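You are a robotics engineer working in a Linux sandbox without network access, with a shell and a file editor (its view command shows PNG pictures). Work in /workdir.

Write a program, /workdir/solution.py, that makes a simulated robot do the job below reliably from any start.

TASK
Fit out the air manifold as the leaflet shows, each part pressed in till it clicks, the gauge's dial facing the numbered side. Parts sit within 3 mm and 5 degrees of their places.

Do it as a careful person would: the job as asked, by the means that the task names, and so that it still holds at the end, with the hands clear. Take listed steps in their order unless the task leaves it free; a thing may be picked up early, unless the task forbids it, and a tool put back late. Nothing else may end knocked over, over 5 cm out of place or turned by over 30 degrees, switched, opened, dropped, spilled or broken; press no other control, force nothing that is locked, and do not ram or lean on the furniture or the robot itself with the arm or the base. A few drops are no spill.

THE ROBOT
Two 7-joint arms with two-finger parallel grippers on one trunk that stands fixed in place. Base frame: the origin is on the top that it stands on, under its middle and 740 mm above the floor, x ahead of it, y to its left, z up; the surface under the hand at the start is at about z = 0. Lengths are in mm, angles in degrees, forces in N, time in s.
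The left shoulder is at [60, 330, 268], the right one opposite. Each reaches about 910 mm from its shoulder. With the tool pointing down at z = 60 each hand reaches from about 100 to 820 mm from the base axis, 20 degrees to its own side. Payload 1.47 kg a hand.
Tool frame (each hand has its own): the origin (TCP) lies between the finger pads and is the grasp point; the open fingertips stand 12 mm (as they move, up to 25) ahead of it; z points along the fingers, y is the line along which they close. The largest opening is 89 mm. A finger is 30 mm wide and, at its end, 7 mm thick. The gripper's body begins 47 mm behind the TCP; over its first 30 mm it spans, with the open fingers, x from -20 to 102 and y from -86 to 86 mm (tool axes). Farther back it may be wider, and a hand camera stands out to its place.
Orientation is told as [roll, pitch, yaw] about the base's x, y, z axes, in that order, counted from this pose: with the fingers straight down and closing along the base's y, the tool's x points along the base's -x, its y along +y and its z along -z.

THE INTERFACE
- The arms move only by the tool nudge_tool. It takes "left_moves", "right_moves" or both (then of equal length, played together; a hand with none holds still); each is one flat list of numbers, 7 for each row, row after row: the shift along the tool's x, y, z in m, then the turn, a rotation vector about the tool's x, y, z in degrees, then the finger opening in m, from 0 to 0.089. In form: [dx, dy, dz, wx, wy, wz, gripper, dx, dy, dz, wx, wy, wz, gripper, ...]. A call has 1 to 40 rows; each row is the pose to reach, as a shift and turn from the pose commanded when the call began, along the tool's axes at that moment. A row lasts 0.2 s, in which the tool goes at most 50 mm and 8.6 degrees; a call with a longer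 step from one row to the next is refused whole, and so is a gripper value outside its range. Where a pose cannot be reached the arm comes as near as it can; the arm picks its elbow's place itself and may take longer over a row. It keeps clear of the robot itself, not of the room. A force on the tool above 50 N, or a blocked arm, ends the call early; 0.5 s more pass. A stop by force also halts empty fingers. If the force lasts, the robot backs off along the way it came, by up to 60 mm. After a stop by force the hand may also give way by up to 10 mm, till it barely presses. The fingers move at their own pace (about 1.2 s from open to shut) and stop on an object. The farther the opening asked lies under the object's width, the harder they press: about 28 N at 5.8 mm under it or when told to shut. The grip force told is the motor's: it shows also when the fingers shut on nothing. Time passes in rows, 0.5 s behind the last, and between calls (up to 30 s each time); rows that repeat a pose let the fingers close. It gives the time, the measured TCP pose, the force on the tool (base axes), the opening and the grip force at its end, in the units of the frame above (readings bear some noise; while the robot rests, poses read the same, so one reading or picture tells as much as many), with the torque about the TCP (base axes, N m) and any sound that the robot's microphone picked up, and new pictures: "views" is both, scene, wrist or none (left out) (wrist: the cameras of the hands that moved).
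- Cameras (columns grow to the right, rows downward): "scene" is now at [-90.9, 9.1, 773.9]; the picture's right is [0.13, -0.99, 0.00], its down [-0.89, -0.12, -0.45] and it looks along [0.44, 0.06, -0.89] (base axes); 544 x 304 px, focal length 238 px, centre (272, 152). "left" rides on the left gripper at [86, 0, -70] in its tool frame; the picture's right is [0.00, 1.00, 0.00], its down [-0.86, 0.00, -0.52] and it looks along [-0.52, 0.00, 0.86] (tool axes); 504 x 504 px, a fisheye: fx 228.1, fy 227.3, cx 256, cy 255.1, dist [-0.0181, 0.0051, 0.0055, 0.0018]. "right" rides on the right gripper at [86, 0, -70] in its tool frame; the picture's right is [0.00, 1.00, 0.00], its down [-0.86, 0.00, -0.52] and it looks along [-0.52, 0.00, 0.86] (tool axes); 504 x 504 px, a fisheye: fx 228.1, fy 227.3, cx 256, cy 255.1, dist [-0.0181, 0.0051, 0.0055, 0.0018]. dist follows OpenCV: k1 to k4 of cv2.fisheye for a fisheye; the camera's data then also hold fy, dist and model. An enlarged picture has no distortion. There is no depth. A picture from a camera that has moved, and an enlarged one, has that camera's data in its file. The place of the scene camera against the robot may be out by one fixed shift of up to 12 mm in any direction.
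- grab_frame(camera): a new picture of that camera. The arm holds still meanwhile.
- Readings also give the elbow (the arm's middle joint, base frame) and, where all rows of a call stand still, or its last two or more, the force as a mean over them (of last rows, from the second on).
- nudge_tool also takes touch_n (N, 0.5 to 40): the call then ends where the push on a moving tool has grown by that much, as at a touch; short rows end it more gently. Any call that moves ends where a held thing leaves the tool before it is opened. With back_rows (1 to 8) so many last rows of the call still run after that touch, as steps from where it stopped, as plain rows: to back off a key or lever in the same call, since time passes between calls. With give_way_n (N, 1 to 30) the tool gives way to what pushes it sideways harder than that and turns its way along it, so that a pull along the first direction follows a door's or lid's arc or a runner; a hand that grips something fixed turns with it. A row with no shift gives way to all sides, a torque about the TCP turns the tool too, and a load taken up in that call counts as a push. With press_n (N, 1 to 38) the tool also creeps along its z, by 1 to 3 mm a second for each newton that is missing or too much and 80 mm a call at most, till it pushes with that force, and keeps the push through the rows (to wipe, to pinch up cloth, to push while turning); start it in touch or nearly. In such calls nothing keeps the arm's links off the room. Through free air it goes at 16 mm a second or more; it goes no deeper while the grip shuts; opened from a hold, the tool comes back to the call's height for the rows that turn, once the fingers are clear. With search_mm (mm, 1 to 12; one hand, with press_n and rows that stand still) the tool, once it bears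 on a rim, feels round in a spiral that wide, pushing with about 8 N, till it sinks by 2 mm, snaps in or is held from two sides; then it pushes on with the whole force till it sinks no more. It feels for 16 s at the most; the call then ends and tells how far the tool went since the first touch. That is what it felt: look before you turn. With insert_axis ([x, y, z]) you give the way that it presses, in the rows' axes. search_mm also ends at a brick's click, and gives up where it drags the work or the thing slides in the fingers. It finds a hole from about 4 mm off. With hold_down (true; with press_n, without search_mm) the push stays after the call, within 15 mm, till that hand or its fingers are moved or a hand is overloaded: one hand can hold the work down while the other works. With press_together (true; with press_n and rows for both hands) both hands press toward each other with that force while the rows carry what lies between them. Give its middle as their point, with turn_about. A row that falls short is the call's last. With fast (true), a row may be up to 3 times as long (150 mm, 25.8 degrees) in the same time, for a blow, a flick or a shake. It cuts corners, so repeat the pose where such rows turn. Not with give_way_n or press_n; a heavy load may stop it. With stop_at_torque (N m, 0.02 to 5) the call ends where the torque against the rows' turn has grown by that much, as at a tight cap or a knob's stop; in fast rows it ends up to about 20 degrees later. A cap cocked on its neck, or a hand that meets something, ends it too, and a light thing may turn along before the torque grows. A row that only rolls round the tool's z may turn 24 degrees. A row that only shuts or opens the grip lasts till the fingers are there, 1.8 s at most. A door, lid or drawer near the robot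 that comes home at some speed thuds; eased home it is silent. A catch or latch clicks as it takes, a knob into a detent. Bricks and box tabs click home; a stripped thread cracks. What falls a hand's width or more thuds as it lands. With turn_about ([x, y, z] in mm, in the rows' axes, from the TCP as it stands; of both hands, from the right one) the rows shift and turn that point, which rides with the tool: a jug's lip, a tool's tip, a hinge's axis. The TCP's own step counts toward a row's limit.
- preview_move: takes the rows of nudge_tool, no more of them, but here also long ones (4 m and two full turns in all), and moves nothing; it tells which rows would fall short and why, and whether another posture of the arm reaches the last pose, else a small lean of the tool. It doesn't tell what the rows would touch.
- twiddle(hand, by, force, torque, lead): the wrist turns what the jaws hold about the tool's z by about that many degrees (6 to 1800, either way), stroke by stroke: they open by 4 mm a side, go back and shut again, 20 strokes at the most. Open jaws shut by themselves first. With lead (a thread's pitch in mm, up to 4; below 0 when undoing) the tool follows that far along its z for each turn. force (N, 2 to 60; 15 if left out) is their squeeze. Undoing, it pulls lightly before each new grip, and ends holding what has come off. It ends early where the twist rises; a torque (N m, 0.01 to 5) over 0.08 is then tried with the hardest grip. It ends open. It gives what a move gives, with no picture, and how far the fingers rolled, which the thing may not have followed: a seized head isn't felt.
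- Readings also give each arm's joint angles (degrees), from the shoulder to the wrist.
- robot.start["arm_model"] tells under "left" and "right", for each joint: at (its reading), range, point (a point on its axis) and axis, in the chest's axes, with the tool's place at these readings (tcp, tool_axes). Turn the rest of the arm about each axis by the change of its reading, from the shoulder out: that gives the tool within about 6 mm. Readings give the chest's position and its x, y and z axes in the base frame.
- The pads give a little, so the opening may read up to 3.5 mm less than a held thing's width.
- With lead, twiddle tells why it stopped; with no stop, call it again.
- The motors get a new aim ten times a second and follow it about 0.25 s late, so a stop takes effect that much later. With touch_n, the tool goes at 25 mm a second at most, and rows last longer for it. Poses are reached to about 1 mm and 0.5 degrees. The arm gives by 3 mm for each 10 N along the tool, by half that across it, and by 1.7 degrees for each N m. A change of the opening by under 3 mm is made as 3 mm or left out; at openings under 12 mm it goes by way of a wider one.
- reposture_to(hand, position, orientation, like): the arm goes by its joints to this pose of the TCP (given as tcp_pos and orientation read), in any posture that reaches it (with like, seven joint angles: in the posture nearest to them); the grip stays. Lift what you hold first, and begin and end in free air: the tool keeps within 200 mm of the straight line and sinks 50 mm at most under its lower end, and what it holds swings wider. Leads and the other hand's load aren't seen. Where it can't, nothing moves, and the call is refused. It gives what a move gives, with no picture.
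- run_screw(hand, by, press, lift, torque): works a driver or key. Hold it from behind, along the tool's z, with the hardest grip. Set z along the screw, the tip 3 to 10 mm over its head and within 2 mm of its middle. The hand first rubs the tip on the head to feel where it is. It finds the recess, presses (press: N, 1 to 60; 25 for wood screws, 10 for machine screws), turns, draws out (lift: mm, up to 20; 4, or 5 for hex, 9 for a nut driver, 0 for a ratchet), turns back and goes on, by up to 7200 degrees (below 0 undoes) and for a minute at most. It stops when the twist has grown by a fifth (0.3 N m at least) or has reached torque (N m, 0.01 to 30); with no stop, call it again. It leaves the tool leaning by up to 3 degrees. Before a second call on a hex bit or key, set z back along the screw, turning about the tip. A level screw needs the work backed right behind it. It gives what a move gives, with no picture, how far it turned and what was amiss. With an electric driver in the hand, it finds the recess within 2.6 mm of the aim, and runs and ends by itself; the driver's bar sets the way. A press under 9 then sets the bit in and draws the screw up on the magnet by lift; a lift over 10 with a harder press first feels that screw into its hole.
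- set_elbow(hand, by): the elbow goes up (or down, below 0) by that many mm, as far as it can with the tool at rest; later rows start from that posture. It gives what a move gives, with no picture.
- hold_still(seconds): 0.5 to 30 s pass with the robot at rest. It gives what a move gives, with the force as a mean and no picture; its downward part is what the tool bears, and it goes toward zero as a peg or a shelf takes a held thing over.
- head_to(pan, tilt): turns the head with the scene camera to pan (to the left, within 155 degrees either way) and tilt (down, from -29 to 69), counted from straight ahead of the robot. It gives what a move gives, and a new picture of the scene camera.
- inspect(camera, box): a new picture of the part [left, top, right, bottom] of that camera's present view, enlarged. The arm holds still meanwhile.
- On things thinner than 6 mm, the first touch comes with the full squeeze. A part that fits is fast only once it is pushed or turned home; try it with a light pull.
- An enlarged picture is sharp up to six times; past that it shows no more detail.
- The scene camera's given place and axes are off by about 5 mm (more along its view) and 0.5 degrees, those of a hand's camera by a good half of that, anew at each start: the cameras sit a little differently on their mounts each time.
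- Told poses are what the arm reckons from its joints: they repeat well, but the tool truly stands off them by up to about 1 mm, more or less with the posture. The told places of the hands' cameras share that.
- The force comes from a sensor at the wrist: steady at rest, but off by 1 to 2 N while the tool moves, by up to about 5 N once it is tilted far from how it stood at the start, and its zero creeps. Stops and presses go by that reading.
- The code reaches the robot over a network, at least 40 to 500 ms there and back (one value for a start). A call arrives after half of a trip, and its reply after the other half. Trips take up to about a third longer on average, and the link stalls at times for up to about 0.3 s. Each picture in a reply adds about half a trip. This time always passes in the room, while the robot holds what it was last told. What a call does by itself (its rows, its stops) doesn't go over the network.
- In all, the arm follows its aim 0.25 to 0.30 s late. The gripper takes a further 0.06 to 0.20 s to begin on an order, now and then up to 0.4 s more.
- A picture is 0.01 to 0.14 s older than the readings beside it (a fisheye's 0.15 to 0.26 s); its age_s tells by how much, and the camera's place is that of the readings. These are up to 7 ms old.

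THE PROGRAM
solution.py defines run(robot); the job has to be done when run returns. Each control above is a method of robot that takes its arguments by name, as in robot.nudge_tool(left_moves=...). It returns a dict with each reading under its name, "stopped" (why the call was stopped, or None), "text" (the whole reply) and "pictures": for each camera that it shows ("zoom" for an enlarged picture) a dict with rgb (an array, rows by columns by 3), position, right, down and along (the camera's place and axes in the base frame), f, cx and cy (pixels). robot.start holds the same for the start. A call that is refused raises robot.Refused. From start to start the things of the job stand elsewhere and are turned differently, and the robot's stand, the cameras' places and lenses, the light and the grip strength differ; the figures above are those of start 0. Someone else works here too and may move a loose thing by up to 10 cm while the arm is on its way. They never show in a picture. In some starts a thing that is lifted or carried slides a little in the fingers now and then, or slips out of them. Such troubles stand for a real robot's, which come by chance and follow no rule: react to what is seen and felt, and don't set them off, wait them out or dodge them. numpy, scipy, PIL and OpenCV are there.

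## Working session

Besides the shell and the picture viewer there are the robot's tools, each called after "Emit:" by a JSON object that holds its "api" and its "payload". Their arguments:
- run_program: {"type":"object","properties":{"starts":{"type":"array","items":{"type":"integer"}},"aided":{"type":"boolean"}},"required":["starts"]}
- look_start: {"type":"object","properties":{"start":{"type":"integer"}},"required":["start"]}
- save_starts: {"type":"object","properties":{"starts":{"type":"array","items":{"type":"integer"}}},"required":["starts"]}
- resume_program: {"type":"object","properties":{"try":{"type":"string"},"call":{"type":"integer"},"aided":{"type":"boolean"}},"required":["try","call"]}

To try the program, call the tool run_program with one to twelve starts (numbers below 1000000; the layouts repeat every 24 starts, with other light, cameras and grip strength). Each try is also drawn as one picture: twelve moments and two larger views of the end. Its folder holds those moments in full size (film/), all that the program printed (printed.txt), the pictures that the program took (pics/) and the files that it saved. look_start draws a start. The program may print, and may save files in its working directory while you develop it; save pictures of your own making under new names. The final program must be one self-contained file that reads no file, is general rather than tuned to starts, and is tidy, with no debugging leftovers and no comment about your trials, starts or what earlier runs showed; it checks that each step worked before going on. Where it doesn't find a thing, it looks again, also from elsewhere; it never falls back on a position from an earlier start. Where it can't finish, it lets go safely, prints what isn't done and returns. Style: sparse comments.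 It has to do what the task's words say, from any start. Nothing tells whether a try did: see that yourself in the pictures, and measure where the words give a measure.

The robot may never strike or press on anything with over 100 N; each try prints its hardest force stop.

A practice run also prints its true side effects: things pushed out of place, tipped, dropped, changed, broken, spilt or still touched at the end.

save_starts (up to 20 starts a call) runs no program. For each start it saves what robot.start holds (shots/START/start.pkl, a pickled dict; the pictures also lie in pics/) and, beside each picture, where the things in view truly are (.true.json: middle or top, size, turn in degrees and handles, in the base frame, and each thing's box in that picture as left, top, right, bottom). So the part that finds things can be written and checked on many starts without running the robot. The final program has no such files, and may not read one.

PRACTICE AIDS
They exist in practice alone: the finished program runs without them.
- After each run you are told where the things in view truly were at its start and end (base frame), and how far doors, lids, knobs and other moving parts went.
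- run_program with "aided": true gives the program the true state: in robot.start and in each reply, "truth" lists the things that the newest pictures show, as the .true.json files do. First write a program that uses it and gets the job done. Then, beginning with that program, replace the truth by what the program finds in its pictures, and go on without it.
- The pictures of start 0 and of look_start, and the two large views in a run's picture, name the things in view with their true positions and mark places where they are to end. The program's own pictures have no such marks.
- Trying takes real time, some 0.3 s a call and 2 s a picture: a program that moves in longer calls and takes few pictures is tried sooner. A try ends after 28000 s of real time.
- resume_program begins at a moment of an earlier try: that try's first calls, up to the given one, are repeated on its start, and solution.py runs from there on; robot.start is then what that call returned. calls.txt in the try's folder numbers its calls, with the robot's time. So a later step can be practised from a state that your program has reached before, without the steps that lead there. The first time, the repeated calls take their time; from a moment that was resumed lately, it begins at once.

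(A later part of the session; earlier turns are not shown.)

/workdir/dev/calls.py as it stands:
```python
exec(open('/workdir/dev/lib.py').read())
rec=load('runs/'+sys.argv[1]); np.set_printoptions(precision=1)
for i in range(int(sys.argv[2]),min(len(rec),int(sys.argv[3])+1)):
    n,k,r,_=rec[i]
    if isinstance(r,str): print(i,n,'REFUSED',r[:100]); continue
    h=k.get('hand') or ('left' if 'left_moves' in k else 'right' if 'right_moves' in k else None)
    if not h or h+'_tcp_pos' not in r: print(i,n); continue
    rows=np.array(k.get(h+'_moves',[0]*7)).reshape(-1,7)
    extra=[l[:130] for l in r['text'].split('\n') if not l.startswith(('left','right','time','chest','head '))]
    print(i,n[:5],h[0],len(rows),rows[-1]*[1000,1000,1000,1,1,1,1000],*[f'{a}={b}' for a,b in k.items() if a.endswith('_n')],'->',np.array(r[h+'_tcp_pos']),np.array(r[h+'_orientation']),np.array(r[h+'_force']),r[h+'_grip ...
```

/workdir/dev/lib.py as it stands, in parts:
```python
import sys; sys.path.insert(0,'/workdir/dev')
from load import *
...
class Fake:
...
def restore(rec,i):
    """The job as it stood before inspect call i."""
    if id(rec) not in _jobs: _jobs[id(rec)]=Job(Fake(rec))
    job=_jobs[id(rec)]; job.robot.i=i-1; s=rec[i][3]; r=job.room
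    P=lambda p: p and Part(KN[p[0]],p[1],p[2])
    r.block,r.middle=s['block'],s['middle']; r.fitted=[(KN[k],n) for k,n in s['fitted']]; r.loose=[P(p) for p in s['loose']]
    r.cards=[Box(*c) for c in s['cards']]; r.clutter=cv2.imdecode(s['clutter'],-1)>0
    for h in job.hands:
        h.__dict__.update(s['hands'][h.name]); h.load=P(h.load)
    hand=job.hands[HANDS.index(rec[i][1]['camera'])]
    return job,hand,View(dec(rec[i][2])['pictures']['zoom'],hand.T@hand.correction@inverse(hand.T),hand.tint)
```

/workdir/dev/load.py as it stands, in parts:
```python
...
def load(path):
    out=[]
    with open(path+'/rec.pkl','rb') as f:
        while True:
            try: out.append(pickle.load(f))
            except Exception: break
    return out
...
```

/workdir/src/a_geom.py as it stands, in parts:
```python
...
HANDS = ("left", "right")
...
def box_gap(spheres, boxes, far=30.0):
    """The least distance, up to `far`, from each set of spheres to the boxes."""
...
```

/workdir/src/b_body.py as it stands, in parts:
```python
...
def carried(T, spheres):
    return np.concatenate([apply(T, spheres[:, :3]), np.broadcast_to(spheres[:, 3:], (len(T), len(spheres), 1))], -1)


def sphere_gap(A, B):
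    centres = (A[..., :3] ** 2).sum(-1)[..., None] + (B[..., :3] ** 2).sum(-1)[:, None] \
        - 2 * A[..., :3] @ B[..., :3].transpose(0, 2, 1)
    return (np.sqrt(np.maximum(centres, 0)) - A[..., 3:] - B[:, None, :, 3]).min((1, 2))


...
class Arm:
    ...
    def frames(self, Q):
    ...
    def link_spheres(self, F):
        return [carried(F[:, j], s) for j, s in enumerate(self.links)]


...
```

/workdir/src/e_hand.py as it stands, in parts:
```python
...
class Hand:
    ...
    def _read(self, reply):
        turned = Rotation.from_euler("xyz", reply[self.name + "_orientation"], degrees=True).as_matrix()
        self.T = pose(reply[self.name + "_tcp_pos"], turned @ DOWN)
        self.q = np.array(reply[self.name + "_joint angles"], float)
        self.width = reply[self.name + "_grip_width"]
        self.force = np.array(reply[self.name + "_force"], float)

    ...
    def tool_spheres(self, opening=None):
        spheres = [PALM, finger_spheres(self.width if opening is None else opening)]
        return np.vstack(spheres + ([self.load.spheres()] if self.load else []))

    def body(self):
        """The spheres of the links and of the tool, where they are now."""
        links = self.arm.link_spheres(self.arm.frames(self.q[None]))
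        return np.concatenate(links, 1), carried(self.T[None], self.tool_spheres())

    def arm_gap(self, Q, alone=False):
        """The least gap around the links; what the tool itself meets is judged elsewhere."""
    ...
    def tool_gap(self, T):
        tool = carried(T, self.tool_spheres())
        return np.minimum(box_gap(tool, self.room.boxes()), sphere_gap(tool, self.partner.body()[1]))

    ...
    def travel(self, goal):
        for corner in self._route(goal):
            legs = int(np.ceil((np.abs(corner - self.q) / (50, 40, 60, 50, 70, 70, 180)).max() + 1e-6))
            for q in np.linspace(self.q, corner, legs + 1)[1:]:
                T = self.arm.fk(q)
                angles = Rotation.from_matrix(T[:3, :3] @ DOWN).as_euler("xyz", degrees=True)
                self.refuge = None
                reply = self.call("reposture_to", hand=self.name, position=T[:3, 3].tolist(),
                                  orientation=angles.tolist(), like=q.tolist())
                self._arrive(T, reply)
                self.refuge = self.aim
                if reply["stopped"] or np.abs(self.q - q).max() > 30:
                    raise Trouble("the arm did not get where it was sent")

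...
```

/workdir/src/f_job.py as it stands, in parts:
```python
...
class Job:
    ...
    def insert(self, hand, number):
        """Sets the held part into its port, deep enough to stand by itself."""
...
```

```bash
cd /workdir; cat > dev/refus.py <<'E'
import sys; sys.path.insert(0,'/workdir/dev')
from lib import *
for run in sys.argv[1:]:
    rec=load(run); job=Job(Fake(rec)); last=dict(rec[0][2]); ok=[]
    for i,(n,k,r,_) in enumerate(rec):
        if n=='reposture_to':
            for h in job.hands: h._read(last)
            h=job.hands[HANDS.index(k['hand'])]; Q=np.linspace(h.q,k['like'],30); F=h.arm.frames(Q); L=h.arm.link_spheres(F); T=F[:,6]@h.arm.tool
            tool=carried(T,h.tool_spheres()); pl,pt=h.partner.body(); P=np.concatenate([pl,pt],1)
            g=[box_gap(np.concatenate(L[2:],1),job.room.trunk,200.).min(),box_gap(tool,job.room.trunk,200.).min(),sphere_gap(np.concatenate(L[:4],1),tool).min(),sphere_gap(np.concatenate(L[:2],1),np.concatenate(L[4:],1)).min(),sphere_gap(np.concatenate(L[2:]+[tool],1),P).min()]
            if isinstance(r,str): print(run[5:],i,h.name[0],np.round(g),'sink',round(min(T[0,2,3],T[-1,2,3])-T[:,2,3].min()),h.q.round(),(Q[-1]-Q[0]).round(),r[:25])
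            else: ok.append(g)
        if isinstance(r,dict): last.update({a:b for a,b in r.items() if a!='pictures'})
    print(run,'ok',len(ok),np.percentile(ok,(0,5),axis=0).round().tolist())
E
python3 dev/refus.py runs/023_start* runs/020_start*
```

```text
023_start0 329 r [ 76.  27. 181. 243.  21.] sink 0 [ 54.  56.  56.  50. -52.  94.   5.] [ 1. 18. 14. -7. -7.  9. 16.] it found no way there; no
023_start0 352 r [ 76.  25. 155. 243.  25.] sink 0 [  47.   56.   46.   53.  -40.   96. -134.] [  9.  18.  24.  -9. -19.   6. -24.] it found no way there; no
023_start0 378 r [ 76.  24. 181. 243.  25.] sink 0 [ 56.  51.  28.  44. -67.  55.  53.] [ -0.  23.  41.  -1.   8.  48. -32.] it found no way there; no
023_start0 391 r [ 87.  67. 197. 241.   6.] sink 10 [  88.   51.  -38.   62.   42.   84. -128.] [-14.  -2.  32.  -6. -33.   2. -16.] it found no way there; no
023_start0 406 r [ 76.  25. 181. 241.  25.] sink 0 [ 40.  54.  53.  62. -42.  81. -15.] [ 16.  19.  17. -19. -17.  22.  37.] it found no way there; no
023_start0 413 r [ 76.  25. 147. 238.  25.] sink 0 [-140.  -70.  -73.   27. -103.  111.    7.] [ 15. -16.  -3.  14.  11.   5.  17.] it found no way there; no
023_start0 457 r [ 76.  27. 155. 242.  25.] sink 0 [  51.   70.   56.   39.  -51.   88. -148.] [  5.   4.  14.   4.  -8.  15. -11.] it found no way there; no
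023_start0 466 r [ 76.  27. 104. 243.  25.] sink 0 [-135.  -82.  -74.   48. -102.  103. -146.] [ 11.  -4.  -2.  -6.  10.  13. -10.] it found no way there; no
runs/023_start0 ok 154 [[25.0, 18.0, 69.0, 83.0, 0.0], [68.0, 34.0, 127.0, 138.0, 11.0]]
023_start1 75 r [113.  25. 191. 235.  19.] sink 0 [ 49.  24.  20.  75.   9.  81. -89.] [ 20.  34.  -3. -28.  -9.  -9.  17.] it found no way there; no
023_start1 76 r [113.  25. 191. 235.  12.] sink 0 [ 49.  24.  20.  75.   9.  81. -89.] [ 12.  38.  18. -29. -29.  -7.  24.] it found no way there; no
023_start1 77 r [ 63.  25. 191. 235.  23.] sink 0 [ 49.  24.  20.  75.   9.  81. -89.] [ 39.  36. -50. -30.  32.  -3.   4.] it found no way there; no
023_start1 80 r [113.  25. 194. 243.  15.] sink 0 [ 52.  64.  64.  47. -45.  89. -48.] [  1.  10.  12.  -4. -13.  -5.  -7.] it found no way there; no
023_start1 144 l [ 88.  29.  27.  46. 329.] sink 1 [  42.  -47.  -58.  165.  142.  -68. -144.] [ 38.  31.  28. -32. -61.  60.  68.] it found no way there; no
023_start1 146 l [200. 200. 202. 138. 138.] sink 0 [ 44. -28. -24. 147.  87. -24. -97.] [ 11.  16.  27. -16. -60.  39.  49.] it found no way there; no
023_start1 147 l [200. 200. 202. 138. 245.] sink 0 [ 44. -28. -24. 147.  87. -24. -97.] [  1.  18.  28. -11. -46.  43.  51.] it found no way there; no
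023_start1 148 l [200. 200. 202. 138. 231.] sink 0 [ 44. -28. -24. 147.  87. -24. -97.] [ 32.  17.  -2. -10. -45.  42.  37.] it found no way there; no
023_start1 149 l [200. 200. 202. 138. 223.] sink 0 [ 44. -28. -24. 147.  87. -24. -97.] [ 15.  17.  15. -10. -47.  42.  39.] it found no way there; no
runs/023_start1 ok 51 [[78.0, 22.0, 27.0, 46.0, -6.0], [120.0, 29.0, 28.0, 96.0, 25.0]]
023_start2 143 r [170.  65. 213. 180.  -8.] sink 0 [ 51.  17.  15. 123.  53.  41. -95.] [  3.  17.   1. -33. -34.  21. -27.] it found no way there; no
023_start2 146 r [170.  65. 213. 180.  -7.] sink 0 [ 51.  17.  15. 123.  52.  41. -95.] [  4.  17.   2. -33. -33.  21. -27.] it found no way there; no
023_start2 149 r [169.  65. 213. 181.  -8.] sink 0 [ 51.  17.  15. 123.  52.  41. -95.] [  4.  17.   2. -33. -33.  21. -27.] it found no way there; no
023_start2 152 r [169.  65. 213. 181.  -7.] sink 0 [ 51.  17.  15. 123.  52.  41. -95.] [  4.  17.   2. -33. -33.  21. -27.] it found no way there; no
023_start2 155 r [169.  65. 213. 181.  -7.] sink 0 [ 51.  17.  15. 123.  52.  41. -95.] [  4.  17.   2. -33. -33.  21. -27.] it found no way there; no
023_start2 158 r [170.  65. 213. 181.  -7.] sink 0 [ 51.  17.  15. 123.  52.  41. -95.] [  4.  17.   2. -33. -33.  21. -27.] it found no way there; no
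023_start2 161 r [169.  65. 213. 181.  -7.] sink 0 [ 51.  17.  15. 123.  52.  41. -95.] [  4.  17.   2. -33. -33.  21. -27.] it found no way there; no
023_start2 164 r [170.  65. 213. 181.  -7.] sink 0 [ 51.  17.  15. 123.  52.  41. -95.] [  4.  17.   2. -33. -33.  21. -27.] it found no way there; no
023_start2 167 r [169.  65. 213. 181.  -7.] sink 0 [ 51.  17.  15. 123.  52.  41. -95.] [  4.  17.   2. -33. -33.  21. -27.] it found no way there; no
023_start2 170 r [169.  65. 213. 181.  -7.] sink 0 [ 51.  17.  15. 123.  52.  41. -95.] [  4.  17.   2. -33. -33.  21. -27.] it found no way there; no
023_start2 173 r [170.  65. 213. 181.  -7.] sink 0 [ 51.  17.  15. 123.  52.  41. -95.] [  4.  17.   2. -33. -33.  21. -27.] it found no way there; no
023_start2 176 r [170.  65. 213. 181.  -7.] sink 0 [ 51.  17.  15. 123.  52.  41. -95.] [  4.  17.   2. -33. -33.  21. -27.] it found no way there; no
023_start2 179 r [170.  65. 213. 181.  -7.] sink 0 [ 51.  17.  15. 123.  52.  41. -95.] [  4.  17.   2. -33. -33.  21. -27.] it found no way there; no
023_start2 182 r [170.  65. 213. 181.  -7.] sink 0 [ 51.  17.  15. 123.  52.  41. -95.] [  4.  17.   2. -33. -33.  21. -27.] it found no way there; no
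023_start2 185 r [169.  65. 213. 181.  -7.] sink 0 [ 51.  17.  15. 123.  52.  41. -95.] [  4.  17.   2. -33. -33.  21. -27.] it found no way there; no
023_start2 188 r [169.  65. 213. 181.  -7.] sink 0 [ 51.  17.  15. 123.  52.  41. -95.] [  4.  17.   2. -33. -33.  21. -27.] it found no way there; no
023_start2 191 r [169.  65. 213. 181.  -7.] sink 0 [ 51.  17.  15. 123.  52.  41. -95.] [  4.  17.   2. -33. -33.  21. -27.] it found no way there; no
runs/023_start2 ok 61 [[54.0, 48.0, 78.0, 81.0, 9.0], [123.0, 107.0, 86.0, 129.0, 42.0]]
runs/023_start8 ok 57 [[48.0, 50.0, 70.0, 88.0, 10.0], [86.0, 69.0, 112.0, 97.0, 24.0]]
runs/020_start0 ok 140 [[49.0, 14.0, 69.0, 59.0, -2.0], [64.0, 29.0, 113.0, 94.0, 29.0]]
runs/020_start8 ok 96 [[71.0, 66.0, 70.0, 61.0, -9.0], [102.0, 87.0, 111.0, 85.0, 43.0]]
```

```bash
cd /workdir; python3 - <<'E'
import sys,glob; sys.path.insert(0,'/workdir/dev')
from lib import *
n=0
for run in sorted(glob.glob('runs/01[5-9]_*')+glob.glob('runs/02[0-3]_*')):
    rec=load(run); last=dict(rec[0][2])
    for i,(nm,k,r,_) in enumerate(rec):
        if nm=='reposture_to' and 'like' in k:
            q=np.array(last[k['hand']+'_joint angles']); g=np.array(k['like']); n+=1
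            if abs(g[5])<28 or g[5]*q[5]<0: print(run[5:],i,'REF' if isinstance(r,str) else 'ok',q.round(),g.round(), '' if isinstance(r,str) else np.abs(np.array(r[k['hand']+'_joint angles'])-g).max().round())
        if isinstance(r,dict): last.update({a:b for a,b in r.items() if a!='pictures'})
print(n)
E
python3 dev/calls.py 023_start1 140 150 | sed 's/  */ /g' | cut -c1-200
```

```text
015_start1 30 ok [ 30. -30.  -6. 155.  -4.  55. 102.] [  0. -31.  20. 148. -51.  16.  65.] 1.0
015_start1 31 ok [ -0. -31.  21. 149. -50.  16.  65.] [-30. -31.  47. 142. -98. -22.  28.] 2.0
015_start1 41 ok [ -59.  -49.   61.  144. -124.  -60.  134.] [-68. -46.  49. 136. -78.  -7. 128.] 3.0
015_start1 42 ok [-68. -47.  49. 137. -75.  -8. 125.] [-77. -43.  36. 128. -31.  46. 122.] 0.0
015_start2 28 ok [ 34. -25.  -6. 152.  -3.  53. 106.] [ 68.  -8. -41. 148. -59.  -3.  69.] 5.0
015_start2 40 ok [ 117.   56. -113.  140. -118.  -66.  136.] [  76.   39. -134.  127.  -68.  -18.  111.] 4.0
015_start2 41 ok [  78.   38. -135.  128.  -66.  -17.  107.] [ 42.  10. -94. 127. -47.  22. 117.] 3.0
015_start3 27 ok [ 38.  -1. -14. 118.  49.  52. -97.] [ 24.  14.  35. 114.  89.  20. -64.] 0.0
015_start3 28 ok [ 24.  14.  35. 114.  90.  20. -65.] [  4.  22.  57. 112. 126. -22. -28.] 1.0
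015_start3 36 ok [ -8.  24.  68. 114. 154. -59.  58.] [-20.  -1.  72. 124.  93.  -0.  -4.] 5.0
015_start3 37 ok [-16.  -2.  67. 124.  92.  -0.  -4.] [-33. -27.  75. 133.  31.  58. -67.] 3.0
015_start5 26 ok [ 47. -18. -25. 117.  42.  36. -71.] [ 23.   3.  23. 113.  93. -15. -30.] 9.0
015_start5 38 ok [  7.  12.  53. 110. 106. -29.  94.] [  1.  -5.  62. 124.  52.   3.  52.] 8.0
015_start8 26 ok [  72.  -41.  -75.  121.  -11.   86. -112.] [  88.  -16.  -57.  122.  -55.   25. -106.] 4.0
015_start8 27 ok [  84.  -14.  -54.  122.  -52.   24. -108.] [ 98.   9. -72. 123. -98. -19. -90.] 3.0
015_start8 34 ok [ 117.   31.  -90.  123. -144.  -62.   -7.] [117.   1. -78. 131. -87.  -2.  -5.] 7.0
015_start8 35 ok [110.   1. -71. 131. -86.  -1.  -7.] [117. -29. -66. 138. -31.  58.  -4.] 4.0
019_start0 163 ok [ 47.  -5.  15. 143.  23.  34.  49.] [ 10.  -0.  39. 137.  49.  28.  98.] 29.0
019_start8 260 ok [-21.  12.  39. 134.  63.  69. -71.] [ -0.  22.  48. 104.  95.  14. -53.] 3.0
019_start8 261 REF [  2.  21.  45. 104.  96.  15. -53.] [ 21.  31.  57.  75. 127. -41. -35.] 
020_start0 158 ok [ 94.  16. -39. 123.  14.  47. 137.] [101.  16. -46. 125. -36.  17. 126.] 1.0
020_start0 159 ok [101.  16. -46. 125. -37.  17. 127.] [108.  15. -53. 128. -86. -12. 116.] 8.0
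020_start0 163 ok [ 125.   15.  -56.  121. -146.  -45.  108.] [ 89.  10. -30. 121. -96.  -9.  88.] 5.0
020_start0 164 ok [ 84.  10. -25. 121. -96.  -8.  86.] [ 52.   6.  -3. 120. -47.  27.  68.] 0.0
023_start0 303 ok [ 25.  58.  67.  93. -48.  57. 146.] [ 57.  37.  15.  61. -86.  -7. 127.] 2.0
023_start0 316 ok [  81.   49.  -32.   74. -119.  -60.   90.] [ 76.  44. -16.  67. -79.  -2.  78.] 1.0
023_start0 317 ok [ 76.  44. -17.  67. -78.  -2.  77.] [ 72.  40.  -1.  60. -39.  56.  66.] 1.0
023_start0 373 ok [ 52.  34.  26. 100.  -5.  39. 138.] [ 67.  42.  -3.  86. -62. -11. 114.] 2.0
023_start0 376 ok [  80.   49.  -32.   73. -119.  -60.   91.] [ 68.  50.   0.  58. -94.  -2.  72.] 1.0
023_start0 377 ok [ 67.  50.   1.  59. -94.  -2.  72.] [ 55.  51.  32.  44. -69.  56.  53.] 3.0
023_start0 434 ok [ 75.  22.  -2. 110.  26.  31. -54.] [ 98.  26. -19. 116.  53.  15. -56.] 3.0
023_start0 472 ok [  5.  -2.  11.  99.  58.  34. -75.] [ 54.  12.  -6. 108.  56.  24. -66.] 3.0
023_start0 473 ok [ 51.  12.  -3. 108.  54.  24. -65.] [ 98.  26. -19. 116.  53.  15. -56.] 3.0
023_start1 133 ok [  -6.  -50.  -54.  157.   24.   45. -145.] [  14.  -47.  -55.  151.   73.    3. -155.] 3.0
023_start1 134 ok [  15.  -48.  -56.  152.   70.    2. -153.] [  35.  -44.  -57.  145.  121.  -38. -163.] 2.0
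023_start1 144 REF [  42.  -47.  -58.  165.  142.  -68. -144.] [ 79. -16. -30. 133.  81.  -7. -76.] 
023_start1 145 ok [  42.  -47.  -58.  165.  142.  -68. -144.] [ 48. -29. -27. 148.  85. -26. -96.] 4.0
023_start1 146 REF [ 44. -28. -24. 147.  87. -24. -97.] [ 55. -12.   4. 131.  28.  15. -48.] 
023_start1 147 REF [ 44. -28. -24. 147.  87. -24. -97.] [ 45. -10.   4. 136.  41.  19. -46.] 
023_start1 148 REF [ 44. -28. -24. 147.  87. -24. -97.] [ 75. -11. -26. 137.  42.  18. -60.] 
023_start1 149 REF [ 44. -28. -24. 147.  87. -24. -97.] [ 59. -11.  -9. 137.  40.  18. -58.] 
023_start2 49 ok [ -6. -47.  -0. 130. -28.  56. -19.] [-14. -44.  10. 133. -50.   9.  13.] 1.0
023_start2 50 ok [-15. -44.  10. 133. -48.   9.  12.] [-23. -41.  20. 136. -70. -38.  44.] 1.0
023_start2 55 ok [ -46.  -64.   24.  139. -134.  -81.  103.] [-29. -59.  15. 135. -90. -20.  55.] 2.0
023_start2 56 ok [-27. -59.  15. 135. -91. -18.  55.] [-13. -55.   7. 131. -46.  42.   6.] 0.0
1509
140 nudge l 6 [ 5.1 -0. 19.1 0. 0. 0. 38.1] touch_n=5 -> [119.7 418.2 38.4] [ 0. -14.9 -164.9] [ 0.1 0.1 -0.1] 38.5
141 nudge l 3 [ 0. 0. 0. 0. 0. 0. 21.1] -> [119.6 418.2 37.1] [ 0. -14.9 -164.9] [ 0. -0.2 0.2] 28.0
142 nudge l 5 [-20.6 0. -77.3 0. 0. 0. 21.1] -> [119.9 418.6 117.5] [ 0. -14.9 -164.9] [-0.2 -0.1 -0.4] 28.0
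143 inspect
144 reposture_to REFUSED it found no way there; nothing moved
145 repos l 1 [0 0 0 0 0 0 0] -> [520.6 336.2 318.1] [-18.6 56.6 157.2] [-0.6 0.8 -0.4] 28.0
146 reposture_to REFUSED it found no way there; nothing moved
147 reposture_to REFUSED it found no way there; nothing moved
148 reposture_to REFUSED it found no way there; nothing moved
149 reposture_to REFUSED it found no way there; nothing moved
150 inspect
```

```bash
cd /workdir; grep cards runs/023_start1/log.txt | cut -c1-250; ls runs/023_start1/film; python3 - <<'E'
import sys; sys.path.insert(0,'/workdir/dev')
from lib import *
rec=load('runs/023_start1'); job,h,v=restore(rec,150)
for b in job.room.cards: print(b.T[:3,3].round(),b.half,b.T[:3,1],b.low.round(),b.high.round())
print(h.tool_gap(h.T[None]),h.arm_gap(h.q[None]))
for i in range(146,150):
    Q=np.linspace(h.q,rec[i][1]['like'],20); T=h.arm.frames(Q)[:,6]@h.arm.tool
    print(box_gap(carried(T,h.tool_spheres()),job.room.cards,200.).round(), T[-1,:3,3].round())
E
```

```text
cards [(array([ 598., -374.,   86.]), np.float64(156.0)), (array([613., 151.,  80.]), np.float64(221.0)), (array([658., 779.,  81.]), np.float64(205.0))]
00_0s.png
01_14s.png
02_33s.png
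03_52s.png
04_74s.png
05_92s.png
06_142s.png
07_170s.png
08_202s.png
09_239s.png
10_288s.png
11_328s.png
[ 598. -374.   86.] [155.95 165.    76.5 ] [0.49 0.   0.87] [ 450. -530.  -95.] [ 745. -218.  268.]
[613. 151.  80.] [220.53 165.    76.5 ] [0.53 0.01 0.85] [ 458.  -71. -101.] [767. 373. 260.]
[658. 779.  81.] [204.98 165.    76.5 ] [0.52 0.   0.85] [ 506.  573. -100.] [810. 984. 261.]
[1115.    0.  140.] [ 500. 2000.  140.] [0. 1. 0.] [  615. -2000.     0.] [1615. 2000.  280.]
[30.] [60.]
[ 58.  55.  57.  62.  68.  75.  82.  90.  97. 105. 113. 122. 132. 144. 156. 170. 185. 200. 200. 200.] [ 358. -143.  355.]
[ 58.  54.  52.  52.  52.  54.  55.  58.  60.  64.  69.  76.  84.  95. 105. 117. 131. 147. 160. 169.] [404. -69. 266.]
[ 58.  52.  48.  45.  44.  44.  45.  48.  52.  58.  66.  76.  86.  97. 110. 125. 141. 152. 163. 174.] [393. -76. 259.]
[ 58.  53.  51.  50.  50.  51.  53.  56.  60.  65.  71.  80.  90. 102. 114. 127. 142. 158. 169. 180.] [393. -76. 270.]
```

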